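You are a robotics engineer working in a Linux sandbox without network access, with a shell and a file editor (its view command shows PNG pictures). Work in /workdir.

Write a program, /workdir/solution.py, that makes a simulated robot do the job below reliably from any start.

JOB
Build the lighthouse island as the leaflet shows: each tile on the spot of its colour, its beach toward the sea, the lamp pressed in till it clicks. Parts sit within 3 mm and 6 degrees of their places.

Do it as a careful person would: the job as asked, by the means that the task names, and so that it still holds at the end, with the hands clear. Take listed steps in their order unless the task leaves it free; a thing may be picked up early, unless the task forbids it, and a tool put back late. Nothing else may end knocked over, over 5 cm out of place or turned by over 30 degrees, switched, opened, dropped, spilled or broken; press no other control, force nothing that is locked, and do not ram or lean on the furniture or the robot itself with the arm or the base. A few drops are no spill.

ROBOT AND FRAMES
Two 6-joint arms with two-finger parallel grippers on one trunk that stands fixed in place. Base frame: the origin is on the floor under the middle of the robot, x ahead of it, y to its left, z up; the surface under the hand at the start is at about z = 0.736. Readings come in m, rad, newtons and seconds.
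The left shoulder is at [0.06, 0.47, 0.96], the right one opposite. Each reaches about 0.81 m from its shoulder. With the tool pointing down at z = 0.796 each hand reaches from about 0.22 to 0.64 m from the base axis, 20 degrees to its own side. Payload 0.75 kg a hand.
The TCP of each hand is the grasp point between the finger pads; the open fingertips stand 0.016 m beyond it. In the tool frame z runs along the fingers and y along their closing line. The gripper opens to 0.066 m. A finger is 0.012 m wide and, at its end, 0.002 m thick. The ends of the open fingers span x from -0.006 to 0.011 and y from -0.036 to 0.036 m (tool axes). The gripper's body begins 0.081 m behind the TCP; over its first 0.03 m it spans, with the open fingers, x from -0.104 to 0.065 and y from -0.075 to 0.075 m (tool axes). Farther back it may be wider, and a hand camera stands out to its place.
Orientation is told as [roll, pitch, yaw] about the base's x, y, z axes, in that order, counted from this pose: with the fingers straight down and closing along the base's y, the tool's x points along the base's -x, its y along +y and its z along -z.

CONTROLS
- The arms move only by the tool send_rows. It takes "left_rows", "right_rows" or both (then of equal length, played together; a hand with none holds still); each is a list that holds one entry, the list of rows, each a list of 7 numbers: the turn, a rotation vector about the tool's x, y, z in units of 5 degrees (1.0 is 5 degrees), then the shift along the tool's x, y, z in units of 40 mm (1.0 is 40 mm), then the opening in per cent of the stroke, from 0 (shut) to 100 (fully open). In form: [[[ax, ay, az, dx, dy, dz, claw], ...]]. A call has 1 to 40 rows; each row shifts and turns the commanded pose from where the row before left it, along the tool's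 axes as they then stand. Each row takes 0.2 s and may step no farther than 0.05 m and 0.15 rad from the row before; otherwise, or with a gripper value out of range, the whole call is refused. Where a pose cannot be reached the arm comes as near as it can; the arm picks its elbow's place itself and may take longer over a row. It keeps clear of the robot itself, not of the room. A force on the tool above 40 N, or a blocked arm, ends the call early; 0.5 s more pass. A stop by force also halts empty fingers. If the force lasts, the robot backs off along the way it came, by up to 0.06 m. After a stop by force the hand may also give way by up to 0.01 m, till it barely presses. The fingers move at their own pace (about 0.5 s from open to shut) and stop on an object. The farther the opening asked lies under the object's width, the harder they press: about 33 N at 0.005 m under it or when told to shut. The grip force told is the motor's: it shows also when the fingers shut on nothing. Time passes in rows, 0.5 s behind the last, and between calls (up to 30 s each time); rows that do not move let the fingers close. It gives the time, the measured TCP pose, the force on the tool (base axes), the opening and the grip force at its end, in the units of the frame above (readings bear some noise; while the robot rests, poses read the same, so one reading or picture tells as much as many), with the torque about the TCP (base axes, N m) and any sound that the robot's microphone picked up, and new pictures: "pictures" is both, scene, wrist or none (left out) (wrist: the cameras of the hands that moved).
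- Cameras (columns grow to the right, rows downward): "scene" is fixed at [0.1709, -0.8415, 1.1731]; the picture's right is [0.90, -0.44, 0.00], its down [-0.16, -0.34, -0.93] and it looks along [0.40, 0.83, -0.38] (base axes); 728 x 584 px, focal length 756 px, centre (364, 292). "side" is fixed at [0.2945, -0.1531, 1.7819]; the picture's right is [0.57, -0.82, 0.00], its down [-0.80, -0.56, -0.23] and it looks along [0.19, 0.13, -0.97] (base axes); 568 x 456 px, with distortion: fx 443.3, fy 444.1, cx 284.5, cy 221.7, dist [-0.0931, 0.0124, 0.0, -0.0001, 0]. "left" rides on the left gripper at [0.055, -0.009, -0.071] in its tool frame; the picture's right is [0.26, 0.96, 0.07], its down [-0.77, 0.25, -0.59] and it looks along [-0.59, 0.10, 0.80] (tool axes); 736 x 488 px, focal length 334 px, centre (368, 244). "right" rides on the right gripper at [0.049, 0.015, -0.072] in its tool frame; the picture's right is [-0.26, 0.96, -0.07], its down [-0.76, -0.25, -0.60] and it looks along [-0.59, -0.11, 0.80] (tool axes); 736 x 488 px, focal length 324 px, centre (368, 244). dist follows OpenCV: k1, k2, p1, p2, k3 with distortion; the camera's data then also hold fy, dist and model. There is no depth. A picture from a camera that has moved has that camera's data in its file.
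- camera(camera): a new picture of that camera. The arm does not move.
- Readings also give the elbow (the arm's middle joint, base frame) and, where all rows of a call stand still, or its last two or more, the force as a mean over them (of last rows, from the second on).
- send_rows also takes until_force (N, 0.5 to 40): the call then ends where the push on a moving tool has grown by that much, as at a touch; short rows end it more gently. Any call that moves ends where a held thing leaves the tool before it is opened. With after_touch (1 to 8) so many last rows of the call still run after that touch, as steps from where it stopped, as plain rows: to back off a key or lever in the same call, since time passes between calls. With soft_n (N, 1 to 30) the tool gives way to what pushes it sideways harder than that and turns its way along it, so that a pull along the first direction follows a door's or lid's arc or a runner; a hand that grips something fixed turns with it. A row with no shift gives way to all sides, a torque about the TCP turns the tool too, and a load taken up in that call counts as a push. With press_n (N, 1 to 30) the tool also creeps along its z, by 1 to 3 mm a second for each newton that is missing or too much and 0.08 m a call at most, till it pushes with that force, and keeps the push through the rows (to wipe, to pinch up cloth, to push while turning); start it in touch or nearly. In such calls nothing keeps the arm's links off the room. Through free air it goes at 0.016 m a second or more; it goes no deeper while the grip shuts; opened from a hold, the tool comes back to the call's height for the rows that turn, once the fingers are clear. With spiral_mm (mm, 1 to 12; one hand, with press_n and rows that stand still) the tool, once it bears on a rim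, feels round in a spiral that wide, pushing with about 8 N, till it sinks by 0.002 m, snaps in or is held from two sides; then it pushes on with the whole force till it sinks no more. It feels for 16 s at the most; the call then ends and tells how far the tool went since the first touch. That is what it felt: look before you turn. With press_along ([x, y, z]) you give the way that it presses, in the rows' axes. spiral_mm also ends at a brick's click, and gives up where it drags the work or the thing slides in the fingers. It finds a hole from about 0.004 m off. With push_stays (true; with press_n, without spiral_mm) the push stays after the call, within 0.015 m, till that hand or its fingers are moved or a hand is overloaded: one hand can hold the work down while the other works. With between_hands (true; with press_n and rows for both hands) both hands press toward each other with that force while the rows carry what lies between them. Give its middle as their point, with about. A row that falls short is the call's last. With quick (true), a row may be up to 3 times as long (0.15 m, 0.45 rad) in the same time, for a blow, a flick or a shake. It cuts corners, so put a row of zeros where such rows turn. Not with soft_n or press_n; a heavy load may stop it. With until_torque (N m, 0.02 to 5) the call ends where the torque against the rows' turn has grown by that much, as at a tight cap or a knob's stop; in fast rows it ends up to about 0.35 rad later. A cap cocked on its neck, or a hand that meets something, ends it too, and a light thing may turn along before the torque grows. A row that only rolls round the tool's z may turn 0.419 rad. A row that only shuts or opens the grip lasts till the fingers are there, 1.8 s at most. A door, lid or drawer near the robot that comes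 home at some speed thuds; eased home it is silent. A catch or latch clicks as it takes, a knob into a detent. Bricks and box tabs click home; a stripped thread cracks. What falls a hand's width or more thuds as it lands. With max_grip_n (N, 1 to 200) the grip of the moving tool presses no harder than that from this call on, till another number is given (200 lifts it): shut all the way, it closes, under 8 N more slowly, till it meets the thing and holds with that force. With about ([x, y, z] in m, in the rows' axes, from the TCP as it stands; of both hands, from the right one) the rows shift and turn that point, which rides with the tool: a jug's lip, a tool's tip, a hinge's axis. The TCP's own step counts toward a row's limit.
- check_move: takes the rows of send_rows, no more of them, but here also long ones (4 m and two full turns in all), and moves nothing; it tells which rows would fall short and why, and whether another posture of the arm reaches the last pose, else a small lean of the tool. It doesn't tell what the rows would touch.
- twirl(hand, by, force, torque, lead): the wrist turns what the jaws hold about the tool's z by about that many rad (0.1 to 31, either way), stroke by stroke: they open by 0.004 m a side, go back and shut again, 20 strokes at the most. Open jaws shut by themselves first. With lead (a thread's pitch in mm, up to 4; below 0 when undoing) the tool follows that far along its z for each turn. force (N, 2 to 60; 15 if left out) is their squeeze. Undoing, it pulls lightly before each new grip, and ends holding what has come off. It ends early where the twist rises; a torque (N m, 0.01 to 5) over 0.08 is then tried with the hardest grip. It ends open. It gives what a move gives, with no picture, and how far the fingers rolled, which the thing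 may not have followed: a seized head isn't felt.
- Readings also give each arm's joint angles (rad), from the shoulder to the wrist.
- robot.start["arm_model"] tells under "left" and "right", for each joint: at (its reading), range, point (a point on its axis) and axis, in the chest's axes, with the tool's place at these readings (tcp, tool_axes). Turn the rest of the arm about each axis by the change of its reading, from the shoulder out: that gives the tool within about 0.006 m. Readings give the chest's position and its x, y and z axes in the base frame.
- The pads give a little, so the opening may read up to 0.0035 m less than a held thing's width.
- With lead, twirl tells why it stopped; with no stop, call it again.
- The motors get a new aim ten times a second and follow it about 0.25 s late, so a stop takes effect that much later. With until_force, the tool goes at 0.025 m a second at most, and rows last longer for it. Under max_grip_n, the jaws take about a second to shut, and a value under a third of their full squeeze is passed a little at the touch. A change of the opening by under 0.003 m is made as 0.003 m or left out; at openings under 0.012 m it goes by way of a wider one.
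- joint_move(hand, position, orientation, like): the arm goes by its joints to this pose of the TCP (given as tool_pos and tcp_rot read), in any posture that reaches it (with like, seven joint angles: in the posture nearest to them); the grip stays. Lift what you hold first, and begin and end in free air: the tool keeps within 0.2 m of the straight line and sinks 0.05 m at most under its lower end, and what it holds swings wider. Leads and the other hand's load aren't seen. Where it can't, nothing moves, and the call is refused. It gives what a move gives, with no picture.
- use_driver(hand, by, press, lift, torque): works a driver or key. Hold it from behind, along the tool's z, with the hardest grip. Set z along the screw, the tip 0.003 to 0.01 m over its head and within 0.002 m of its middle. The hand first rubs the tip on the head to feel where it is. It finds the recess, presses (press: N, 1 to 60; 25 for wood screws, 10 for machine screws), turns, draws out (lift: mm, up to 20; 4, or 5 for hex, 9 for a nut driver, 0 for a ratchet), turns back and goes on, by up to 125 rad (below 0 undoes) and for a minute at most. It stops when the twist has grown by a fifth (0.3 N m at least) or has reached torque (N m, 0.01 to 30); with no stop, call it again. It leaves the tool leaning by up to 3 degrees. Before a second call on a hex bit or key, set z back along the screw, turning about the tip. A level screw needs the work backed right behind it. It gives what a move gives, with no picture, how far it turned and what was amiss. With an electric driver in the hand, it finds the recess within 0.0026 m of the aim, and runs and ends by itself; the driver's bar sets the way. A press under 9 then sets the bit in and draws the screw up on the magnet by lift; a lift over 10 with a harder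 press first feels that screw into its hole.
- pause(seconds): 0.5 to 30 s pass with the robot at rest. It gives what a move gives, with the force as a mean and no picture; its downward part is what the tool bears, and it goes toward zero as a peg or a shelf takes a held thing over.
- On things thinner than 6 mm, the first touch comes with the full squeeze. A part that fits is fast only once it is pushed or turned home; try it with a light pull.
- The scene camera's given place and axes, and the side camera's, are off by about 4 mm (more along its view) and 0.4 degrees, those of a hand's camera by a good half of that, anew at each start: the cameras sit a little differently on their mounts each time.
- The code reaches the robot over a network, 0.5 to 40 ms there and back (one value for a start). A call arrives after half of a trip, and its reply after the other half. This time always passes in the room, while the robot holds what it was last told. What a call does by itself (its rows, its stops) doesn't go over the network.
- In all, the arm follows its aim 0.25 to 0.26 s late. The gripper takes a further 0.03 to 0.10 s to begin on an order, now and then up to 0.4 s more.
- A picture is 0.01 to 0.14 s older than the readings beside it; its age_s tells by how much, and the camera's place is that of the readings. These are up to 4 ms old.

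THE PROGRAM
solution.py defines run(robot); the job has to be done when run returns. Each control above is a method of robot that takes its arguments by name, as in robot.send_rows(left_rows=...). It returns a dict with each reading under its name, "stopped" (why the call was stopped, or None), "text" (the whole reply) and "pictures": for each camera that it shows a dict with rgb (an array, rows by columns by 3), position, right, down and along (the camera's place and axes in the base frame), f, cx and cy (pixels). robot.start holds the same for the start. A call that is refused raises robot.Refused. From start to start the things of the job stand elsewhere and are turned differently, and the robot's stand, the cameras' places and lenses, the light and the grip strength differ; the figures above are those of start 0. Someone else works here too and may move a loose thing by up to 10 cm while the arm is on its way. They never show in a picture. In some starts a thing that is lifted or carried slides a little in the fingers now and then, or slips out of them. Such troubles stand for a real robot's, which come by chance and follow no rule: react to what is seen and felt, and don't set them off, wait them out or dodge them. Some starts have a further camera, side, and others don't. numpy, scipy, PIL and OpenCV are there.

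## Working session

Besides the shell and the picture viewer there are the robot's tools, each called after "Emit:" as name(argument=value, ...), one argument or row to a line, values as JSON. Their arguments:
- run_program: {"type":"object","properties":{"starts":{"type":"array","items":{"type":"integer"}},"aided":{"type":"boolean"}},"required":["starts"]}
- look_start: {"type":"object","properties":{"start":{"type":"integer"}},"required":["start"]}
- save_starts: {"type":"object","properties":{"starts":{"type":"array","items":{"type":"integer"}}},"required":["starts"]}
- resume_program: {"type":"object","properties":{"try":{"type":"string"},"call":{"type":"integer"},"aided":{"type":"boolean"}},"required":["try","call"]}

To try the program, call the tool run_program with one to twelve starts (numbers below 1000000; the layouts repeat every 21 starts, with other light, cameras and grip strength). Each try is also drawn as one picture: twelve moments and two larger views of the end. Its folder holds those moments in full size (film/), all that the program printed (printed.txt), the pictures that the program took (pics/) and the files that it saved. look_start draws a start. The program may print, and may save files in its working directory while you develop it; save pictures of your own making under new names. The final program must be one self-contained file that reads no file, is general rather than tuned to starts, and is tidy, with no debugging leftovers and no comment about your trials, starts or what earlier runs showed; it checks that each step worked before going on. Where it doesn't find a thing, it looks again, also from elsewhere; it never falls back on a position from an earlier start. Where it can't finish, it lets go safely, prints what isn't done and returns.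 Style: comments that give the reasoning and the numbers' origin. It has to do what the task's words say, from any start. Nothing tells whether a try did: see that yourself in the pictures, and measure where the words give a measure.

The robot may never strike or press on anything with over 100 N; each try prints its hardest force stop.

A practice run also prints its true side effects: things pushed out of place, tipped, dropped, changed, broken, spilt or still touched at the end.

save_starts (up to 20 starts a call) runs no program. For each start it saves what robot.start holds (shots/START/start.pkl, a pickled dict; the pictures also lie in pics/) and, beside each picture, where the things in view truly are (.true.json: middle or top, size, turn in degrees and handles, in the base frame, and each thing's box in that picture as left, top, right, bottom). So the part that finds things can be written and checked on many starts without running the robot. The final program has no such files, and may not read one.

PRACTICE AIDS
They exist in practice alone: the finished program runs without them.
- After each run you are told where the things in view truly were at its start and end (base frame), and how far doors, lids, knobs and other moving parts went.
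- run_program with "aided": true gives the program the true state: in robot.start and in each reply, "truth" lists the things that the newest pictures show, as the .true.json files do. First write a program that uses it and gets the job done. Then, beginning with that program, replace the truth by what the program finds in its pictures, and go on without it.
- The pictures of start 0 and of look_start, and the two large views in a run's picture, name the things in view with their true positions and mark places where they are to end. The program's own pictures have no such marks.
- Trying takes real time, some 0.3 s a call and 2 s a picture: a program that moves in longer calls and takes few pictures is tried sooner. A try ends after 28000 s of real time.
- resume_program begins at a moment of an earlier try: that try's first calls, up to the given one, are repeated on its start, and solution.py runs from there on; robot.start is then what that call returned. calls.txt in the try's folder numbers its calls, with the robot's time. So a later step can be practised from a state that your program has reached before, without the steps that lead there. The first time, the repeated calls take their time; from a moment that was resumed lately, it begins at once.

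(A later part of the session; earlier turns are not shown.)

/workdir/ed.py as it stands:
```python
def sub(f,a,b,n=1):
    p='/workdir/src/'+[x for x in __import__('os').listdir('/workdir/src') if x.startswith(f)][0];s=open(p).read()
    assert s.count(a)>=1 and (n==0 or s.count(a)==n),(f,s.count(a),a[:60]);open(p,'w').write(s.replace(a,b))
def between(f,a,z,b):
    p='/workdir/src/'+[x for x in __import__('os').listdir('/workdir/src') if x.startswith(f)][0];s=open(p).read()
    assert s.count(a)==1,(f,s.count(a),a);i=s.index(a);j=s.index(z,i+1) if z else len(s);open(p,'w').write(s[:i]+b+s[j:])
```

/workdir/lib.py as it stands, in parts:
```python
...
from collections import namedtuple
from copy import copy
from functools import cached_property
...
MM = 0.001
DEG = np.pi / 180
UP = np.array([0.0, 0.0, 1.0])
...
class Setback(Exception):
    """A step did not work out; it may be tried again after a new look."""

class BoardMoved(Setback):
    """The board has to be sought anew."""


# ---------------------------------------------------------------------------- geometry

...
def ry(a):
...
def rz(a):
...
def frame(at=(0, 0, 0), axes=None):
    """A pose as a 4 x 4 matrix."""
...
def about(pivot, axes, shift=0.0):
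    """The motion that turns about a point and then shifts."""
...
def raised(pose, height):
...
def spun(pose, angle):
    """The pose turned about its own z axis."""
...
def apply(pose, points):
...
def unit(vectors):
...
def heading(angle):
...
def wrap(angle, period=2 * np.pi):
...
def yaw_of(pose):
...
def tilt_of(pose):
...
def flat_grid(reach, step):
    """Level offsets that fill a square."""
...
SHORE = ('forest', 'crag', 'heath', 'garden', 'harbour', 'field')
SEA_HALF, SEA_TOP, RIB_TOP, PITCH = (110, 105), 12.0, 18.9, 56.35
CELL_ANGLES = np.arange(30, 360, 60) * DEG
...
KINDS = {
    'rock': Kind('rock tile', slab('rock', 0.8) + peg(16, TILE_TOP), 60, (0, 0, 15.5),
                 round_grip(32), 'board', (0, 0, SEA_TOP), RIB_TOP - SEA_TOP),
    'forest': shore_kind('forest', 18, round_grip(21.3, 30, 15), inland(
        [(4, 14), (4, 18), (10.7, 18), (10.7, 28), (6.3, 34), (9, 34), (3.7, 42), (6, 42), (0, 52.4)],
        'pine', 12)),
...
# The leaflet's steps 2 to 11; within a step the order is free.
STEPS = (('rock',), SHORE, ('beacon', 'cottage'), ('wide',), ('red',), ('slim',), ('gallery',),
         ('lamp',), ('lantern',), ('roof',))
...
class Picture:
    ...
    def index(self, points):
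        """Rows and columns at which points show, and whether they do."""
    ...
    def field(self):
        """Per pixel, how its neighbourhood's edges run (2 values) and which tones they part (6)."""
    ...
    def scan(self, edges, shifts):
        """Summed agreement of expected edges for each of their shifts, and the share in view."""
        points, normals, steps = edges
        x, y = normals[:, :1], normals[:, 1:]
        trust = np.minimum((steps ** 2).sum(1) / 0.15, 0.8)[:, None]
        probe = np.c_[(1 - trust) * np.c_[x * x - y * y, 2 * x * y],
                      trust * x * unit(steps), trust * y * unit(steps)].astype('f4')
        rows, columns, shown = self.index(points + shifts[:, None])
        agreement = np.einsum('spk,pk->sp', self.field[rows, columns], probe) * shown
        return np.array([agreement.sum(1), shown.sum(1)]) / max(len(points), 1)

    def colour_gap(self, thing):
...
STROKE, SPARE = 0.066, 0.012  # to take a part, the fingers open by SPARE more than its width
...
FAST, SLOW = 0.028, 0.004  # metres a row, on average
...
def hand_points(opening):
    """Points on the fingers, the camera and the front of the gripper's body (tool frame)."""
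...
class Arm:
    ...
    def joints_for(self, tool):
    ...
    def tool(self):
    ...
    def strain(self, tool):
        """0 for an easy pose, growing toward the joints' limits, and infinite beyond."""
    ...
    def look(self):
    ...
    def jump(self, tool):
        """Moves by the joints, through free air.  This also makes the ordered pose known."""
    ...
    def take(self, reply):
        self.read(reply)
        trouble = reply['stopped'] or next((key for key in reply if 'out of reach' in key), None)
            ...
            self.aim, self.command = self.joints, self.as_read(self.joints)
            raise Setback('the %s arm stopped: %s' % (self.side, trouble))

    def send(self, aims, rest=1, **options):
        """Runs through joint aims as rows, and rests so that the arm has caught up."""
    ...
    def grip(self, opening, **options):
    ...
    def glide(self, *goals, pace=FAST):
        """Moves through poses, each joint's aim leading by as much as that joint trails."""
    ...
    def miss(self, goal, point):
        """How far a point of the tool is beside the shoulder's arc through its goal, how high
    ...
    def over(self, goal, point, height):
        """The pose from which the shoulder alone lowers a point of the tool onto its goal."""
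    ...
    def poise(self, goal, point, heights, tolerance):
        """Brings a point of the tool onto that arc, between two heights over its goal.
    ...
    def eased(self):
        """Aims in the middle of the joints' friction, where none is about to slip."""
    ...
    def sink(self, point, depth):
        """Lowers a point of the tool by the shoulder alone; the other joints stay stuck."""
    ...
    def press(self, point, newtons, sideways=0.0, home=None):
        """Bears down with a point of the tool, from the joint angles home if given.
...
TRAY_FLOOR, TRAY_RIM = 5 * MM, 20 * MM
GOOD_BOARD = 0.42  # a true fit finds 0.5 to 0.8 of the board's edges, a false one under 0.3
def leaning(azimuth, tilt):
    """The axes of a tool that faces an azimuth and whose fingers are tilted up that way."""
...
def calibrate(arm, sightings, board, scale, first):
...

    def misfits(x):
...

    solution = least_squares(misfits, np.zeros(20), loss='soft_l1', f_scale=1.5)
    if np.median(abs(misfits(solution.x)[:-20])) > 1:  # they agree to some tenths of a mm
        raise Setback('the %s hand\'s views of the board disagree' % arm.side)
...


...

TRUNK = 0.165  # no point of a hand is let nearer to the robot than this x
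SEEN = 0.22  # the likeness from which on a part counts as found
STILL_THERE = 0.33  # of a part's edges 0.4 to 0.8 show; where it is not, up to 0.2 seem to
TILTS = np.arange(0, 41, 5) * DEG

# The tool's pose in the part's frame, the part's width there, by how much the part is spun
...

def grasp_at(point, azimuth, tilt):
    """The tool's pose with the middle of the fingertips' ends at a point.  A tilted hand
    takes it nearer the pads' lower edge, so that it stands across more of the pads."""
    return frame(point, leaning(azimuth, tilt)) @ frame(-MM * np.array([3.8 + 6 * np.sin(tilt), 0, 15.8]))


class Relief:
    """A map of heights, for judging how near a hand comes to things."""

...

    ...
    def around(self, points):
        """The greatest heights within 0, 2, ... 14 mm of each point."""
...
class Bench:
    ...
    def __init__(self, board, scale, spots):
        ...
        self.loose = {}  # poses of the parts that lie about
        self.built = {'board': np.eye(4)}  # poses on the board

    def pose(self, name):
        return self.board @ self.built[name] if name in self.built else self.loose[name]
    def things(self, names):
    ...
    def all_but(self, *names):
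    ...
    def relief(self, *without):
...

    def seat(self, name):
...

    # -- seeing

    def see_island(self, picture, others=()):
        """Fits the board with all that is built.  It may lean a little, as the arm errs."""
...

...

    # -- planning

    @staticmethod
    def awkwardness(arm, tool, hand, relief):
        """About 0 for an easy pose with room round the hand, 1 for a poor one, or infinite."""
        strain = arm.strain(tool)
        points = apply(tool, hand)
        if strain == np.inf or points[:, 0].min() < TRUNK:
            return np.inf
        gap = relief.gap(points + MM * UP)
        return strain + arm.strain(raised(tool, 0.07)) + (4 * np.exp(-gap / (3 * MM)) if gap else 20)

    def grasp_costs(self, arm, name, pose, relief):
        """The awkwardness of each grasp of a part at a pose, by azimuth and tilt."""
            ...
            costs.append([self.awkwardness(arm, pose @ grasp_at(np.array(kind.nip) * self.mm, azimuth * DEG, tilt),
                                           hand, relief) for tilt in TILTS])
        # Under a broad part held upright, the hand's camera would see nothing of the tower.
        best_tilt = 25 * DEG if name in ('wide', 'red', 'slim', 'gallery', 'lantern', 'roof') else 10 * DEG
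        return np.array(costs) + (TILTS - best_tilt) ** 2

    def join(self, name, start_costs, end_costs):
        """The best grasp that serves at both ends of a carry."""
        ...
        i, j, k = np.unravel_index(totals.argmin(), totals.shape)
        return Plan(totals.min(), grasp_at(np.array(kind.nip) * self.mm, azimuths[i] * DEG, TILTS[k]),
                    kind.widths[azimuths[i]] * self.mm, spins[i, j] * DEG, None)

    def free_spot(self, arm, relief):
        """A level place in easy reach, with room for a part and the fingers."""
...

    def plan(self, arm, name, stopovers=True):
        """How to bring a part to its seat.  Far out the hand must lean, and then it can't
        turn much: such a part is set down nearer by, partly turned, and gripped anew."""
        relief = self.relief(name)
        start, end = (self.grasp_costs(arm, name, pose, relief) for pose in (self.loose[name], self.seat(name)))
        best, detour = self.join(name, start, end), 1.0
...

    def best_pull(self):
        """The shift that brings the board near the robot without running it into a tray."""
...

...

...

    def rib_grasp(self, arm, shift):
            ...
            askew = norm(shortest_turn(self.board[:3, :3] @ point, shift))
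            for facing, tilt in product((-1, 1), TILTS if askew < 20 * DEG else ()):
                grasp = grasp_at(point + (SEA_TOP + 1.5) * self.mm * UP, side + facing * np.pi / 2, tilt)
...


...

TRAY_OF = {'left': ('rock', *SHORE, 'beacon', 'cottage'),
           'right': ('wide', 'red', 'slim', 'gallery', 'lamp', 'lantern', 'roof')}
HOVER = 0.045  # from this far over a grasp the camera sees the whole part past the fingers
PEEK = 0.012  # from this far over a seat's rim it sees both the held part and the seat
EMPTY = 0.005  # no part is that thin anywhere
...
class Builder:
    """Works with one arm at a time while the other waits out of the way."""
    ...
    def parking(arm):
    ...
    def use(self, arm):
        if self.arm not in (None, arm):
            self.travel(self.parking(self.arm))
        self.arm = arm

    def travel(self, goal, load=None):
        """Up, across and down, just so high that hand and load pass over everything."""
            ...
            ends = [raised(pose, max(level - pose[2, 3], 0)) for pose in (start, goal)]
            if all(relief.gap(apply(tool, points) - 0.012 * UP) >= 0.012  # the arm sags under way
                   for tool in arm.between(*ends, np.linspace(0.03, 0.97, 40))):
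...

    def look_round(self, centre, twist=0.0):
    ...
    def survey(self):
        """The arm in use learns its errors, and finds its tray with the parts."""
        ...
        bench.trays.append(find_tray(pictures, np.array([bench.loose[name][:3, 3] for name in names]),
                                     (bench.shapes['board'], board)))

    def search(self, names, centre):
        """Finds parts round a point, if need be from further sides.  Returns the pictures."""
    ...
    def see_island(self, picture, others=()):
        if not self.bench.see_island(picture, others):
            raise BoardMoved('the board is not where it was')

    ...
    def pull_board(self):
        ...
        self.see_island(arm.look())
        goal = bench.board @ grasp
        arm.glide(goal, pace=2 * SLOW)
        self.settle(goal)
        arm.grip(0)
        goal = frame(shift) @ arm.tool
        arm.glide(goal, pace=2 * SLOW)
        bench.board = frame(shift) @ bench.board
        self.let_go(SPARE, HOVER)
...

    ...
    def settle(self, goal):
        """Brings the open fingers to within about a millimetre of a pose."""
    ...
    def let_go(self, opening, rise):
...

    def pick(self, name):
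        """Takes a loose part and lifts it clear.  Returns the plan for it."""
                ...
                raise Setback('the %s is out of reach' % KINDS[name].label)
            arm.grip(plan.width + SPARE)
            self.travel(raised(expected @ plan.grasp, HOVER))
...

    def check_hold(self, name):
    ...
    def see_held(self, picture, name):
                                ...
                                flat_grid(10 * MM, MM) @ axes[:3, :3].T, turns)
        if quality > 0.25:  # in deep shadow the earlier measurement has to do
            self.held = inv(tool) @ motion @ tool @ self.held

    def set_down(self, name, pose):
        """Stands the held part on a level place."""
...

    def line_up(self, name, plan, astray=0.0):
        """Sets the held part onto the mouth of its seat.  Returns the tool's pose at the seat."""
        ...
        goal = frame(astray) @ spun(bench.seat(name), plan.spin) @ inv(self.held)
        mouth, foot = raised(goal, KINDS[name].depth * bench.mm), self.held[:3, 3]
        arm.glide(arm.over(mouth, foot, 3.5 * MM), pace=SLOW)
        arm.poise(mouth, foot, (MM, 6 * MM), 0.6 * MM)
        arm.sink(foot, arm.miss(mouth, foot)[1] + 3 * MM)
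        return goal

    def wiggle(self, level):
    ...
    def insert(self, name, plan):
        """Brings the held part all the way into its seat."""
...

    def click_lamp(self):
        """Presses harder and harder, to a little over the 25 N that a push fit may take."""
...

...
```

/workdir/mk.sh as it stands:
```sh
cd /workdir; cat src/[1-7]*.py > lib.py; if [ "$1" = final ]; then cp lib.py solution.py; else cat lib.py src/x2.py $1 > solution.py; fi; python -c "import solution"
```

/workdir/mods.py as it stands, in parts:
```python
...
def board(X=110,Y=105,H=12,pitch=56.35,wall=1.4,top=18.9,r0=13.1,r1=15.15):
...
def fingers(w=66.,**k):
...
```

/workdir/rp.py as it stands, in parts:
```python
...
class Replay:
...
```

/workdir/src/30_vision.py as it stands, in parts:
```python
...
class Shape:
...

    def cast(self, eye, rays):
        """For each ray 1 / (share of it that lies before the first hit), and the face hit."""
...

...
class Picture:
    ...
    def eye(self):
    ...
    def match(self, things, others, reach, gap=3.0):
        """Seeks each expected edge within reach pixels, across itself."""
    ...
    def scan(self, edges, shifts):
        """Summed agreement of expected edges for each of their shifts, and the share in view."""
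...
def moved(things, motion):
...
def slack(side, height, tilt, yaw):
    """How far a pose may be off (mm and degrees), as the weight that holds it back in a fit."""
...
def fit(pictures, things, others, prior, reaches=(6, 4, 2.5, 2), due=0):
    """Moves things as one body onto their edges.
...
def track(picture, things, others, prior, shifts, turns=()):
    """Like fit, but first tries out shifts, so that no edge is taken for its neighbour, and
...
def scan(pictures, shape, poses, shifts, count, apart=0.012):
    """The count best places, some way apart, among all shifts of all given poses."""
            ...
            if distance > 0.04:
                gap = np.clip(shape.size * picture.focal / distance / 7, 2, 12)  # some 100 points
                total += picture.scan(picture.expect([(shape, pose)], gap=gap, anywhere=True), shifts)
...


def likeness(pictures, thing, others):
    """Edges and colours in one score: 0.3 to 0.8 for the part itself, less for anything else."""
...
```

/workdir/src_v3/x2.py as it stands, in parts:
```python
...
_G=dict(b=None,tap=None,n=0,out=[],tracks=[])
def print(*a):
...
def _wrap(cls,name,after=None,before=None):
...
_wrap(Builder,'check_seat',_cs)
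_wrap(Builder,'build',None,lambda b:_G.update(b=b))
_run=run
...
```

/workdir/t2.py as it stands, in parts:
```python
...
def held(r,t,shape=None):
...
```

```bash
cd /workdir && export OMP_NUM_THREADS=1 && python - <<'E'
from ed import *
sub('10','''class BoardMoved(Setback):
    """The board has to be sought anew."""


''','')
sub('20',"SEA_HALF, SEA_TOP","TOWER = ('wide', 'red', 'slim', 'gallery', 'lamp', 'lantern', 'roof')\nSEA_HALF, SEA_TOP")
between('20',"STEPS = (",None,'''STEPS = (('rock',), SHORE, ('beacon', 'cottage'), *((name,) for name in TOWER))


''')
sub('60','TRUNK = 0.165','TRUNK = 0.172')
sub('60','''TILTS = np.arange(0, 41, 5) * DEG
''','''TILTS = np.arange(0, 41, 5) * DEG  # of the hand against a part's axis
STEEP = np.arange(45, 71, 5) * DEG  # the same, for standing up a part that has fallen over
''')
between('60','    def see_island(','    # -- planning','''    def level_board(self):
        return frame((*self.board[:2, 3], self.table), rz(yaw_of(self.board)))

    def see_island(self, picture, others=()):
        """Fits the board with all that is built.  It may lean a little, as the arm errs."""
        self.board = self.level_board()
        island = self.things(self.built)
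        motion, quality = track(picture, island, others, slack(4, 2, 0.3, 2), flat_grid(12 * MM, MM))

        def support(shift):
            found = picture.match(moved(island, frame(shift) @ motion), others, 2, 5)
            return found.weights @ (abs(found.offsets) < 1.3)

        # The honeycomb repeats, so a board that was moved by a whole cell still fits in part.
        cells = [PITCH * self.mm * heading(a) for a in CELL_ANGLES + yaw_of(motion @ self.board)]
        self.board_lost = quality < GOOD_BOARD or max(map(support, cells)) > support(0 * UP)
        if not self.board_lost:
            self.board = motion @ self.board
        return not self.board_lost

    def find_island(self, pictures):
        """Seeks the board up to 0.2 m and 40 degrees from where it was."""
        known = self.board
        poses = [spun(known, angle * DEG) for angle in range(-40, 41, 2)]
        for self.board in scan(pictures, self.shapes['board'], poses, flat_grid(0.2, 3 * MM), 4):
            if any([self.see_island(picture) for picture in pictures]):
                self.board_lost = False
                return
        self.board = known

    def off_axis(self, picture, name, pose):
        """How far a part of the tower is beside the axis that board and tiles alone give."""
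        ground = [other for other in self.built if other not in TOWER]
        level = self.level_board()
        motion, _ = fit([picture], moved(self.things(ground), level @ inv(self.board)),
                        [*self.all_but(name, *ground), (self.shapes[name], pose)], slack(4, 2, 0.3, 2))
        return level[:3, :2] @ apply(inv(motion @ level), pose[:3, 3])[:2]

    def see_part(self, picture, name, prior):
        """Fits a loose part near where it was; tells whether it is still there."""
        if tilt_of(self.loose[name]) > 3 * DEG:  # no level ground vouches for its height and tilt
            prior = np.minimum(prior, slack(2, 2, 4, 4))
        motion, quality = track(picture, self.things([name]), self.all_but(name), prior, flat_grid(10 * MM, MM))
        if quality > STILL_THERE:
            self.loose[name] = motion @ self.loose[name]
        return quality > STILL_THERE

    def standing(self, pictures, name, centre, shifts):
        """The likeliest upright poses of a part."""
        shape = self.shapes[name]
        # A shore tile is first sought by its six sides, then turned all the way round.
        yaws = range(0, 60 if name in SHORE else KINDS[name].period or 1, 15)
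        for pose in scan(pictures, shape, [frame(centre, rz(yaw * DEG)) for yaw in yaws], shifts, 5):
            if name in SHORE:
                pose, = scan(pictures, shape, [spun(pose, yaw * DEG) for yaw in range(0, 360, 12)],
                             flat_grid(8 * MM, 2 * MM), 1)
            yield pose

    def lying(self, pictures, name, centre, shifts):
        """The likeliest poses of a part on its side, each one both ways round."""
        shape, poses = self.shapes[name], []
        for roll, yaw in product(range(0, KINDS[name].period or 1, 90), range(0, 360, 15)):
            axes = rz(yaw * DEG) @ ry(90 * DEG) @ rz(roll * DEG)
            foot = np.r_[axes[:2] @ shape.middle, (shape.points @ axes[2]).min()]
            poses.append(frame(centre - foot, axes))
        for pose in scan(pictures, shape, poses, shifts, 5):
            yield pose
            yield about(apply(pose, shape.middle), rz(np.pi)) @ pose

    def find_parts(self, pictures, names, centre):
        """Seeks parts within 0.2 m of a point.  Returns the names of those not found.

        At first they stand in their tray.  One that has got lost since may be on anything, and
        may lean or, unless it is a flat tile, have fallen over.
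        """
        lost, shifts = names[0] in self.loose, flat_grid(0.2, 3 * MM)
        shifts[:, 2] = self.relief(*self.loose).around(centre + shifts)[:, 0] - centre[2] if lost else TRAY_FLOOR
        others, found = self.all_but(*names), []
        for name in names:
            shape, poses = self.shapes[name], list(self.standing(pictures, name, centre, shifts))
            guesses = [(pose, slack(5, 1, 0.3, 10), 0) for pose in poses]
            if lost:  # a freer fit scores more by chance, hence its handicap
                poses += [] if KINDS[name].base == 'board' else self.lying(pictures, name, centre, shifts)
                guesses += [(pose, slack(5, 5, 15, 15), 0.06) for pose in poses]
            for pose, prior, handicap in guesses:
                pose = fit(pictures, [(shape, pose)], others, prior, (6, 5, 3, 2))[0] @ pose
                found.append((likeness(pictures, (shape, pose), others) - handicap, name, pose))
        missing, taken = list(names), [apply(pose, shape.middle) for shape, pose in others]
        for score, name, pose in sorted(found, key=lambda candidate: -candidate[0]):
            middle = apply(pose, self.shapes[name].middle)
            if score > SEEN and name in missing and norm((taken - middle) * (1, 1, 0.5), axis=1).min() > 15 * MM:
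                self.loose[name] = pose
                missing.remove(name)
                taken.append(middle)
        return missing

''')
sub('60',"""        self.built = {'board': np.eye(4)}  # poses on the board
""","""        self.built = {'board': np.eye(4)}  # poses on the board
        self.board_lost = False
""")
sub('60','def grasp_costs(self, arm, name, pose, relief):','def grasp_costs(self, arm, name, pose, relief, tilts):')
sub('60','hand, relief) for tilt in TILTS])','hand, relief) for tilt in tilts])')
sub('60',"""25 * DEG if name in ('wide', 'red', 'slim', 'gallery', 'lantern', 'roof') else 10 * DEG
        return np.array(costs) + (TILTS - best_tilt) ** 2""","""25 * DEG if name in TOWER and name != 'lamp' else 10 * DEG
        return np.array(costs) + (tilts - best_tilt) ** 2""")
sub('60','def join(self, name, start_costs, end_costs):','def join(self, name, start_costs, end_costs, tilts):')
sub('60','TILTS[k]','tilts[k]')
between('60',"        relief = self.relief(name)\n","    def best_pull",'''        relief, tilts = self.relief(name), STEEP if tilt_of(self.loose[name]) > 60 * DEG else TILTS
        start, end = (self.grasp_costs(arm, name, pose, relief, tilts) for pose in (self.loose[name], self.seat(name)))
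        best, detour = self.join(name, start, end, tilts), 1.0
        end = end if tilts is TILTS else self.grasp_costs(arm, name, self.seat(name), relief, TILTS)
        if stopovers and best.cost > start.min() + end.min() + detour:
            spot = self.free_spot(arm, relief)
            for yaw in range(0, KINDS[name].period or 1, 30):
                stopover = frame(spot, rz(yaw * DEG))
                onward = self.grasp_costs(arm, name, stopover, relief, TILTS)
                there = onward if tilts is TILTS else self.grasp_costs(arm, name, stopover, relief, tilts)
                first = self.join(name, start, there, tilts)
                cost = first.cost + self.join(name, onward, end, TILTS).cost + detour
                if cost < best.cost:
                    best = first._replace(cost=cost, stopover=stopover)
        return best

''')
E
grep -n "likeness(" -A12 src/30_vision.py | tail -14
```

```text
277:def likeness(pictures, thing, others):
278-    """Edges and colours in one score: 0.3 to 0.8 for the part itself, less for anything else."""
279-    (shape, pose), total, seen = thing, 0.0, 0.0
280-    for picture in pictures:
281-        share = picture.index(apply(pose, shape.points))[2].mean()
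282-        if share > 0.3:  # the arm errs differently in each view, so each gets a fit of its own
283-            motion, quality = fit([picture], [thing], others, slack(1, 1, 0.3, 1), (3, 2))
284-            total += share * (quality - 0.5 * picture.colour_gap((shape, motion @ pose)))
285-            seen += share
286-    return total / (seen + 0.15)
287-
288-
```

```bash
cd /workdir && export OMP_NUM_THREADS=1 && python - <<'E'
from ed import *
sub('60','''TILTS = np.arange(0, 41, 5) * DEG  # of the hand against a part's axis
STEEP = np.arange(45, 71, 5) * DEG  # the same, for standing up a part that has fallen over
''','''TILTS = np.arange(0, 71, 5) * DEG  # of the hand against a part's axis
STEEP = 42 * DEG  # tilts beyond this are a last resort, as for a part that has fallen over
''')
sub('60','def grasp_costs(self, arm, name, pose, relief, tilts):','def grasp_costs(self, arm, name, pose, relief):')
sub('60','hand, relief) for tilt in tilts])','hand, relief) for tilt in TILTS])')
sub('60',"(tilts - best_tilt) ** 2","(TILTS - best_tilt) ** 2 + 3 * (TILTS > STEEP)")
sub('60','def join(self, name, start_costs, end_costs, tilts):','def join(self, name, start_costs, end_costs):')
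sub('60','tilts[k]','TILTS[k]')
between('60',"        relief, tilts = self.relief(name)","    def best_pull",'''        relief = self.relief(name)
        start, end = (self.grasp_costs(arm, name, pose, relief) for pose in (self.loose[name], self.seat(name)))
        best, detour = self.join(name, start, end), 1.0
        if stopovers and best.cost > start.min() + end.min() + detour:
            spot = self.free_spot(arm, relief)
            for yaw in range(0, KINDS[name].period or 1, 30):
                stopover = frame(spot, rz(yaw * DEG))
                there = self.grasp_costs(arm, name, stopover, relief)
                first = self.join(name, start, there)
                cost = first.cost + self.join(name, there, end).cost + detour
                if cost < best.cost:
                    best = first._replace(cost=cost, stopover=stopover)
        return best

''')
sub('60',"TILTS if askew < 20 * DEG else ()","TILTS[TILTS < STEEP] if askew < 20 * DEG else ()")
sub('60','''        strain = arm.strain(tool)
        points = apply(tool, hand)
        if strain == np.inf or points[:, 0].min() < TRUNK:
''','''        strain, points = arm.strain(tool), apply(tool, hand)
        if strain == np.inf or points[:, 0].min() < TRUNK or points[:, 2].min() < self.table:
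''')
sub('60','''    @staticmethod
    def awkwardness(arm,''','''    def awkwardness(self, arm,''')
sub('50','if np.median(abs(misfits(solution.x)[:-20])) > 1:','if np.percentile(abs(misfits(solution.x)[:-20]), 80) > 2:')

sub('70',"""TRAY_OF = {'left': ('rock', *SHORE, 'beacon', 'cottage'),
           'right': ('wide', 'red', 'slim', 'gallery', 'lamp', 'lantern', 'roof')}""","""TRAY_OF = {'left': ('rock', *SHORE, 'beacon', 'cottage'), 'right': TOWER}""")
sub('70',"- 0.012 * UP) >= 0.012","- 0.017 * UP) >= 0.012")
sub('70',"raise BoardMoved(","raise Setback(")
sub('70','''        goal = bench.board @ grasp
        arm.glide(goal, pace=2 * SLOW)
        self.settle(goal)
        arm.grip(0)
        goal = frame(shift) @ arm.tool
        arm.glide(goal, pace=2 * SLOW)
''','''        arm.glide(bench.board @ grasp, pace=2 * SLOW)
        self.see_island(arm.look())
        self.settle(bench.board @ grasp)
        arm.grip(0)
        arm.glide(frame(shift) @ arm.tool, pace=2 * SLOW)
''')
between('70','    def pick(self, name):','            arm.grip(plan.width + SPARE)','''    def choose_arm(self, name):
        """Takes the arm on the part's side, unless the part has strayed.  Returns its plan."""
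        own, other = sorted(self.arms.values(), key=lambda arm: name not in TRAY_OF[arm.side])
        plans = {own: self.bench.plan(own, name)}
        if plans[own].cost > 6:
            plans[other] = self.bench.plan(other, name)
        self.use(min(plans, key=lambda arm: plans[arm].cost))
        if plans[self.arm].cost == np.inf:
            raise Setback('the %s is out of reach' % KINDS[name].label)
        return plans[self.arm]

    def pick(self, name):
        """Grips a loose part.  Returns the plan for it."""
        bench = self.bench
        for _ in range(2):
            plan = self.choose_arm(name)
            arm, expected = self.arm, bench.loose[name]
''')
between('70','    def click_lamp(self):',None,'''    def plumb(self, name):
        """The play of the storeys adds up, so the held top of the tower is drawn over its foot."""
        arm = self.arm
        arm.send([arm.eased()])
        off = self.bench.off_axis(arm.look(), name, arm.tool @ self.held)
        if norm(off) > 1.5 * MM:
            goal = frame(-unit(off) * min(norm(off), 3 * MM)) @ arm.tool  # the play ends about there
            arm.poise(goal, self.held[:3, 3], (-2 * MM, 2 * MM), 0.8 * MM)

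    def press_lamp(self, point, hardest):
        """Presses harder and harder, till the click is heard."""
        arm, start = self.arm, self.arm.tool
        arm.clicked = False
        for newtons in range(6, hardest + 1, 3):
            if not arm.clicked:
                arm.press(point, newtons, home=arm.joints_for(raised(start, arm.tool[2, 3] - start[2, 3])))

    def thumb_lamp(self):
        """Presses on top of the lamp with shut fingers.  It is then free to straighten, and
        can take a little more than the 25 N that a push fit may need."""
        plan = self.choose_arm('lamp')
        arm, bench = self.arm, self.bench
        top = bench.shapes['lamp'].points[:, 2].max() * UP
        touch = raised(plan.grasp, top[2] - KINDS['lamp'].nip[2] * bench.mm)
        self.travel(raised(bench.loose['lamp'] @ touch, 0.02))
        picture = arm.look()
        self.see_island(picture, bench.things(['lamp']))
        if not bench.see_part(picture, 'lamp', slack(2, 1, 0.3, 1), FAINT):
            self.search(['lamp'], bench.board[:3, 3])
            raise Setback('the lamp is not in its socket')
        arm.grip(0)
        goal, tip = bench.loose['lamp'] @ touch, apply(inv(touch), top)
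        self.alight(goal, tip)
        self.press_lamp(tip, 30)
        arm.send([arm.eased()])
        arm.glide(raised(arm.tool, 0.02), pace=2 * SLOW)
        arm.grip(plan.width + SPARE)

    def carry(self, name):
        """Brings a part to its seat, or to a stopover.  Tells whether it was the seat."""
        plan = self.pick(name)
        arm, bench = self.arm, self.bench
        arm.glide(raised(arm.tool, 0.018), pace=2 * SLOW)
        self.check_hold(name)
        if plan.stopover is not None:
            self.set_down(name, spun(plan.stopover, plan.spin))
            return False
        rim = 22 if name == 'lantern' else KINDS[name].depth  # the glass goes over the lamp
        self.travel(raised(spun(bench.seat(name), plan.spin) @ inv(self.held), rim * bench.mm + PEEK), name)
        if name == 'lamp':
            self.line_up(name, plan)
        else:
            self.insert(name, plan)
        if name in ('gallery', 'lantern', 'roof'):
            self.plumb(name)
        # From here on no setback lifts the part again: the lamp would take the gallery along.
        foot, bench.loose[name], self.held = self.held[:3, 3], arm.tool @ self.held, None
        if name == 'lamp':
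            self.press_lamp(foot, 18)  # from about 24 N on it slides in the fingers
            bench.loose[name] = spun(bench.seat(name), plan.spin)
        self.let_go(plan.width + 0.8 * SPARE, 0.035)
        return True

    def place(self, name):
        """Works a part toward its seat.  Tells whether it sits there."""
        bench = self.bench
        if name != 'lamp':
            return self.carry(name) and self.check_seat(name, self.arm.look())
        if norm((bench.loose[name] - bench.seat(name))[:3, 3]) > 8 * MM:
            if not self.carry(name):
                return False
        elif not self.arm.clicked:
            self.thumb_lamp()
        if self.arm.clicked:
            bench.add(name, np.eye(4))
        return self.arm.clicked

    def check_seat(self, name, picture):
        bench = self.bench
        self.see_island(picture, bench.things([name]))
        if not bench.see_part(picture, name, slack(2, 2, 3, 4)):
            raise Setback('the %s is not where it was let go' % KINDS[name].label)
        seat, middle = bench.seat(name), bench.shapes[name].middle * UP
        off = inv(seat) @ bench.loose[name]
        gap, sight = apply(off, middle) - middle, unit(middle - apply(inv(seat), picture.eye))
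        gap -= 0.6 * (gap @ sight) * sight  # one picture tells little about distance
        turned = 0 if name == 'lantern' or not KINDS[name].period else wrap(yaw_of(off), KINDS[name].period * DEG)
        if norm(gap) > 2.5 * MM or max(tilt_of(off), abs(turned)) > 5.5 * DEG:
            return False
        bench.add(name, frame(gap * (0.5, 0.5, 0), rz(yaw_of(off))))
        return True

    # -- the whole

    def recover(self, name=None):
        """Gets the hand empty and clear after a setback, and seeks what has got lost."""
        arm, bench = self.arm, self.bench
        if bench is None:
            return
        arm.send([], rest=3)
        slipped = self.held is not None and arm.opening < EMPTY
        if self.held is not None and not slipped:
            arm.glide(raised(arm.tool, 0.02), pace=2 * SLOW)
            self.set_down(name, bench.resting_place(arm, name, self.held))
        else:
            self.let_go(arm.opening + SPARE, 0.02)
        if slipped:
            self.search([name], arm.tool[:3, 3])
        if bench.board_lost:
            bench.find_island(self.look_round(bench.board[:3, 3]))

    def persist(self, action, *name):
        """Repeats an action till it tells that it is done."""
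        shaken = False
        for _ in range(8):
            try:
                if shaken:
                    self.recover(*name)
                if action(*name):
                    return True
                shaken = False
            except (Setback, self.robot.Refused) as trouble:
                print('setback:', trouble)
                shaken = True
        with suppress(Setback, self.robot.Refused):
            self.recover(*name)
        return False

    def build(self):
        """Goes through the job as far as it can; a later step never precedes an earlier one."""
        for arm in self.arms.values():
            arm.jump(self.parking(arm))
        for arm in self.arms.values():
            self.use(arm)
            if not self.persist(self.survey):
                return
        self.persist(self.pull_board)
        for step in STEPS:
            for _ in step:
                # The easiest first: that makes room in the tray for those that need a stopover.
                name = min((name for name in step if name not in self.bench.built),
                           key=lambda name: len(step) > 1 and self.bench.plan(self.arms['left'], name, False).cost)
                if not self.persist(self.place, name):
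                    return


def run(robot):
    builder = Builder(robot)
    try:
        builder.build()
        builder.use(None)
    except (Setback, robot.Refused) as trouble:
        print('stopped:', trouble)
    built = builder.bench.built if builder.bench else ()
    missing = [KINDS[name].label for step in STEPS for name in step if name not in built]
    print('Not in place: ' + ', '.join(missing) if missing else 'The island is built.')
''')
sub('70','''        if self.arm not in (None, arm):
''','''        if self.bench and self.arm not in (None, arm):
''')
sub('70','''                                     (bench.shapes['board'], board)))
''','''                                     (bench.shapes['board'], board)))
        return True
''')
sub('70','''        mouth, foot = raised(goal, KINDS[name].depth * bench.mm), self.held[:3, 3]
        arm.glide(arm.over(mouth, foot, 3.5 * MM), pace=SLOW)
        arm.poise(mouth, foot, (MM, 6 * MM), 0.6 * MM)
        arm.sink(foot, arm.miss(mouth, foot)[1] + 3 * MM)
        return goal
''','''        self.alight(raised(goal, KINDS[name].depth * bench.mm), self.held[:3, 3])
        return goal
''')
sub('70','''    def line_up(self''','''    def alight(self, goal, point):
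        """Lowers a point of the tool exactly onto its place, and 3 mm on if nothing is there."""
        arm = self.arm
        arm.glide(arm.over(goal, point, 3.5 * MM), pace=SLOW)
        arm.poise(goal, point, (MM, 6 * MM), 0.6 * MM)
        arm.sink(point, arm.miss(goal, point)[1] + 3 * MM)

    def line_up(self''')
sub('70',"if quality > 0.25:  # in deep shadow the earlier measurement has to do","if quality > FAINT:  # else the earlier measurement has to do")
sub('60','TILTS = np',"FAINT = 0.25  # the same in the deep shadow between the fingers, or for yellow on brass\nTILTS = np")
sub('60','def see_part(self, picture, name, prior):','def see_part(self, picture, name, prior, enough=STILL_THERE):')
sub('60','''        if quality > STILL_THERE:
            self.loose[name] = motion @ self.loose[name]
        return quality > STILL_THERE''','''        if quality > enough:
            self.loose[name] = motion @ self.loose[name]
        return quality > enough''')
sub('60','''    # -- seeing
''','''    def add(self, name, off):
        """Notes a part as built, with its pose against its seat."""
        self.built[name] = inv(self.board) @ self.seat(name) @ off
        del self.loose[name]

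    # -- seeing
''')
sub('60','''    def plan(self''','''    def resting_place(self, arm, name, held):
        """Where and how a part can be stood just as it is held."""
        relief, hand = self.relief(name), hand_points(arm.opening + SPARE)
        spot = self.free_spot(arm, relief)
        return min((frame(spot, rz(yaw * DEG)) for yaw in range(0, 360, 15)),
                   key=lambda pose: self.awkwardness(arm, pose @ inv(held), hand, relief))

    def plan(self''')
sub('10','from copy import copy','from contextlib import suppress\nfrom copy import copy')
sub('x2',"_wrap(Builder,'build'","""_wrap(Bench,'off_axis',lambda B,r,n,*x:print('    off_axis',r*1e3))
_likeness=likeness
def likeness(p,th,o):
    s=_likeness(p,th,o)
    if len(_G['b'].bench.trays)==2 and s>0.15: print('    like %.2f'%s,apply(th[1],th[0].middle)*1e3,'tilt %.0f'%(tilt_of(th[1])/DEG))
    return s
_wrap(Builder,'build'""")
E
sh mk.sh; time python rp.py 014_10 100; cut -c1-170 tmp/rp/dbg.txt | head -30; tail -3 tmp/rp/dbg.txt
```

```text
  78  250 CRASH Traceback (most recent call last):
  File "/workdir/solution.py", line 1793, in run
    try: _run(t)
         ~~~~^^^
  File "/workdir/solution.py", line 1717, in run
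    builder.build()
    ~~~~~~~~~~~~~^^
  File "/workdir/solution.py", line 1763, in g
    r=f(s,*a,**k)
  File "/wor
  16   34   SEARCH ('wide', 'red', 'slim', 'gallery', 'lamp', 'lantern', 'roof')
  24   56 SURVEY right [ -0.9   5.4  -7.2  46.2 -41.4  -7.2  -2.6  -3.4   4.    0.4   1.8  -0.2  -0.   -0.   -0. ] [551.5  25.  736.7   0.    0.   90.4] 0.9877
  39   98   SEARCH ('rock', 'forest', 'crag', 'heath', 'garden', 'harbour', 'field', 'beacon', 'cottage')
  47  122 SURVEY left [ 14.1  -2.6  -0.5  -0.6  41.  -32.9  -2.3   5.    0.6  -4.2   0.8  -0.2   2.7   2.3  -1.9] [551.5  25.  736.7   0.    0.   90.4] 0.9877
  50  159     see_island board q0.66 n1384 [ 0.3  0.3 -0.2  0.3 -0.1  0.1]
  52  175     see_island board q0.04 n227 [-0.2  1.8 -0.2 -0.  -0.  -0.4]
  52  175 setback: the board is not where it was
  65  206     see_island board q0.48 n1393 [ 0.4  1.3 -0.4  0.3 -0.1  0.8]
  65  206     see_island board q0.10 n437 [ 6.8  5.7 -0.7 -0.  -0.   0.6]
  65  206     see_island board q0.00 n0 [0. 0. 0. 0. 0. 0.]
  65  206     see_island board q0.00 n0 [0. 0. 0. 0. 0. 0.]
  65  206     see_island board q0.41 n1122 [ 0.1 -0.9 -0.2  0.3 -0.2 -1.2]
  65  206     see_island board q0.04 n136 [ 0.3  0.   0.  -0.  -0.   0.5]
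  65  206     see_island board q0.00 n0 [0. 0. 0. 0. 0. 0.]
  65  206     see_island board q0.00 n0 [0. 0. 0. 0. 0. 0.]
  65  206     see_island board q0.45 n1193 [ 0.7  0.4 -0.6  0.2 -0.1  0.8]
  65  206     see_island board q0.15 n518 [ 7.3  5.2 -0.9 -0.  -0.   0.7]
  65  206     see_island board q0.00 n0 [0. 0. 0. 0. 0. 0.]
  65  206     see_island board q0.00 n0 [0. 0. 0. 0. 0. 0.]
  65  206     see_island board q0.70 n1736 [ 1.7 -0.  -0.4  0.4 -0.   0.8]
  65  206     see_island board q0.34 n916 [ 6.5  5.  -0.6  0.1 -0.2  0.1]
  65  206     see_island board q0.00 n0 [0. 0. 0. 0. 0. 0.]
  65  206     see_island board q0.00 n0 [0. 0. 0. 0. 0. 0.]
  69  222     see_island board q0.10 n1102 [-0.   5.9  0.7 -0.1 -0.1  0.2]
  69  222 setback: the board is not where it was
  78  250 CRASH Traceback (most recent call last):
  File "/workdir/solution.py", line 1793, in run
    try: _run(t)
         ~~~~^^^
  File "/workdir/solution.py", line 1717, in run
                                           ^^^^^^^^^^^
Out

real	2m21.706s
user	2m2.066s
sys	0m19.509s
```

```bash
cd /workdir && export OMP_NUM_THREADS=1 && python - <<'E'
from ed import *
sub('30','''        rows, columns, shown = self.index(points + shifts[:, None])
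        agreement = np.einsum('spk,pk->sp', self.field[rows, columns], probe) * shown
        return np.array([agreement.sum(1), shown.sum(1)]) / max(len(points), 1)
''','''        sums = []
        for i in range(0, len(shifts), 200):  # in batches, to spare memory
            rows, columns, shown = self.index(points + shifts[i:i + 200, None])
            agreement = np.einsum('spk,pk->sp', self.field[rows, columns], probe) * shown
            sums.append([agreement.sum(1), shown.sum(1)])
        return np.hstack(sums) / max(len(points), 1)
''')
E
cat > src/x4.py <<'E'


# ---- test harness: lets go of some parts on the way; lamp only by thumb
_G.update(maxbad=14,cap=2400,drop=None,todo=None)
_travel=Builder.travel
def _tr(b,goal,load=None):
    if _G['todo'] is None:
        rng=_G['rng']=np.random.default_rng(int(b.robot.start['left_tool_pos'][0]*1e4))
        _G['todo']={'beacon','lamp',*rng.choice(['rock',*SHORE],2,False),*rng.choice(['cottage','wide','red','slim','gallery','lantern','roof'],2,False)}
    if load in _G['todo']:
        _G['todo'].remove(load);a=b.arm;h=_G['rng'].uniform(.005,.04)
        a.glide(frame([*_G['rng'].uniform(-.012,.012,2),h])@a.tool);w=a.opening
        a.grip(w+.008);a.grip(0);print('  DROPPED',load,'%.0f'%(h*1e3),[(x['centre'],x['tilt']) for x in _G['tap'].log[-1][2].get('truth',[]) if load in x['name'] and (load!='harbour' or 'tile' in x['name'])])
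        raise Setback('forced drop')
    _travel(b,goal,load)
Builder.travel=_tr
_pl=Builder.press_lamp
Builder.press_lamp=lambda b,p,n:_pl(b,p,n if n>20 else 6)
E
sh mk.sh src/x4.py; cat > t7.py <<'E'
from rp import *
import lib,time
from lib import *
for d in ('014_11',):
    r=Replay(d);b=Builder(r)
    ls=lib.least_squares
    def f(m,*a,**k):
        s=ls(m,*a,**k);print(np.percentile(abs(m(s.x)[:-20]),[50,80,100]));return s
    lib.least_squares=f
    for a in b.arms.values(): a.jump(b.parking(a))
    for a in b.arms.values():
        t=time.time();b.use(a);b.survey();print(time.time()-t)
    a=b.arm=b.arms['right'];r.i=62;P=[a.look() for _ in range(4)];B=b.bench
    B.board=frame([-.12,0,0])@B.board;B.board_lost=True;t=time.time();B.find_island(P);print(B.board_lost,B.board[:3,3],time.time()-t)
    for n in ('beacon','cottage','lamp','red','lantern'):
        P0=B.loose[n];sh=B.shapes[n];s=n
        for yaw in range(0,360,45):
            axes=rz(yaw*DEG)@ry(90*DEG);B.loose[n]=frame(P0[:3,3]-np.r_[axes[:2]@sh.middle,(sh.points@axes[2]).min()],axes);B.board[:2,3]=(.31,.03)
            t=time.time();p=B.plan(b.arms['left' if n not in TOWER else 'right'],n);s+=' %.1f/%.0f%s'%(p.cost,180-tilt_of(p.grasp)/DEG,'s'*(p.stopover is not None))
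        B.loose[n]=P0;print(s,P0[:2,3],time.time()-t)
E
python t7.py
```

```text
[0.15969789 0.30162878 0.71102408]
17.227001428604126
[0.11038156 0.25568956 0.78326163]
30.136110305786133
False [ 0.55221774 -0.0520992   0.74141311] 117.09801816940308
beacon inf/0 49.6/65 27.2/50 27.5/50 9.3/60 7.9/55 28.7/60 inf/0 [0.60462103 0.30564069] 0.16402840614318848
cottage inf/0 30.3/55s 29.2/45s 32.3/55s 11.7/55s 9.9/55s 10.7/55s inf/0 [0.51521931 0.2568745 ] 0.10836911201477051
lamp 11.6/60s 27.7/55 7.1/45 7.0/45 28.6/65 29.1/65 9.5/60s 9.5/60s [ 0.45130175 -0.28145897] 0.28455281257629395
red inf/0 inf/0 8.6/70 7.2/60 30.3/70 26.7/50 26.6/45 28.0/65 [ 0.63826378 -0.36643128] 0.271592378616333
lantern 11.0/70 28.4/65 26.7/50 8.9/65 28.6/60 7.4/55 6.9/55 8.5/65 [ 0.52633508 -0.29710846] 0.3967714309692383
```

```bash
cd /workdir && export OMP_NUM_THREADS=1 && python - <<'E'
from ed import *
sub('30','/ 7, 2, 12)','/ 7, 2, 30)')
sub('60','0.2 m and 40 degrees','0.2 m and 30 degrees')
sub('60','range(-40, 41, 2)','range(-30, 31, 3)')
sub('60','TILTS = np.arange(0, 71, 5) * DEG','TILTS = np.r_[0:71:5, 90:121:15] * DEG')
sub('60','''        shape, poses = self.shapes[name], []
        for roll, yaw in product(range(0, KINDS[name].period or 1, 90), range(0, 360, 15)):
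            axes = rz(yaw * DEG) @ ry(90 * DEG) @ rz(roll * DEG)
            foot = np.r_[axes[:2] @ shape.middle, (shape.points @ axes[2]).min()]
            poses.append(frame(centre - foot, axes))
''','''        shape = self.shapes[name]
        poses = [shape.laid(centre, rz(yaw * DEG) @ ry(90 * DEG) @ rz(roll * DEG))
                 for roll in range(0, KINDS[name].period or 1, 90) for yaw in range(0, 360, 15)]
''')
sub('30','''    def cast(self, eye, rays):''','''    def laid(self, spot, axes):
        """The pose with these axes in which it rests on a spot."""
        return frame(spot - np.r_[axes[:2] @ self.middle, (self.points @ axes[2]).min()], axes)

    def cast(self, eye, rays):''')
sub('60','''            spot = self.free_spot(arm, relief)
            for yaw in range(0, KINDS[name].period or 1, 30):
                stopover = frame(spot, rz(yaw * DEG))
''','''            spot = self.free_spot(arm, relief)
            ways = [rz(yaw * DEG) for yaw in range(0, KINDS[name].period or 1, 30)]
            if tilt_of(self.loose[name]) > 60 * DEG:  # to be stood up, it must lie the right way
                ways += [rz(yaw * DEG) @ self.loose[name][:3, :3] for yaw in range(0, 360, 45)]
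            for stopover in (self.shapes[name].laid(spot, axes) for axes in ways):
''')
E
sh mk.sh src/x4.py; python t7.py
```

```text
[0.15969789 0.30162878 0.71102408]
14.399376392364502
[0.11038156 0.25568956 0.78326163]
26.628658294677734
False [ 0.5522     -0.05209785  0.74142318] 24.64298105239868
beacon 19.8/90s 20.3/105s 20.3/105s 27.5/50 9.3/60 7.9/55 17.4/70s 18.6/90s [0.60462103 0.30564069] 0.7764482498168945
cottage inf/0 30.3/55s 29.2/45s 32.3/55s 11.7/55s 9.9/55s 10.7/55s inf/0 [0.51521931 0.2568745 ] 0.16667985916137695
lamp 11.6/60s 16.0/65s 7.1/45 7.0/45 16.4/65s 16.9/65s 9.5/60s 9.5/60s [ 0.45130175 -0.28145897] 0.8043453693389893
red 17.3/105s 16.1/90s 8.6/70 7.2/60 30.3/70 16.7/90s 17.0/90s 17.3/105s [ 0.63826378 -0.36643128] 0.8308811187744141
lantern 11.0/70 17.4/90s 16.4/70s 8.9/65 28.6/60 7.4/55 6.9/55 8.5/65 [ 0.52633508 -0.29710846] 0.9670660495758057
```

```bash
cd /workdir && export OMP_NUM_THREADS=1 && python - <<'E'
from ed import *
between('60','def grasp_at(','class Relief','''def grasp_at(point, azimuth, tilt):
    """The tool's pose with the fingertips' ends at a point on an upright line.  However the
    hand is tilted, that line crosses the pads' middle, 3 to 6 mm from their ends."""
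    on_pad = np.array([3.8 + 6 * np.sin(tilt), 0, 15.8 - max(3 - 6 * np.cos(tilt), 0)])
    return frame(point, leaning(azimuth, tilt)) @ frame(-MM * on_pad)


''')
sub('60','if gap else 20)','if gap else 30)')
E
sh mk.sh src/x4.py; python -m pyflakes lib.py 2>/dev/null
```

```text
(no output)
```

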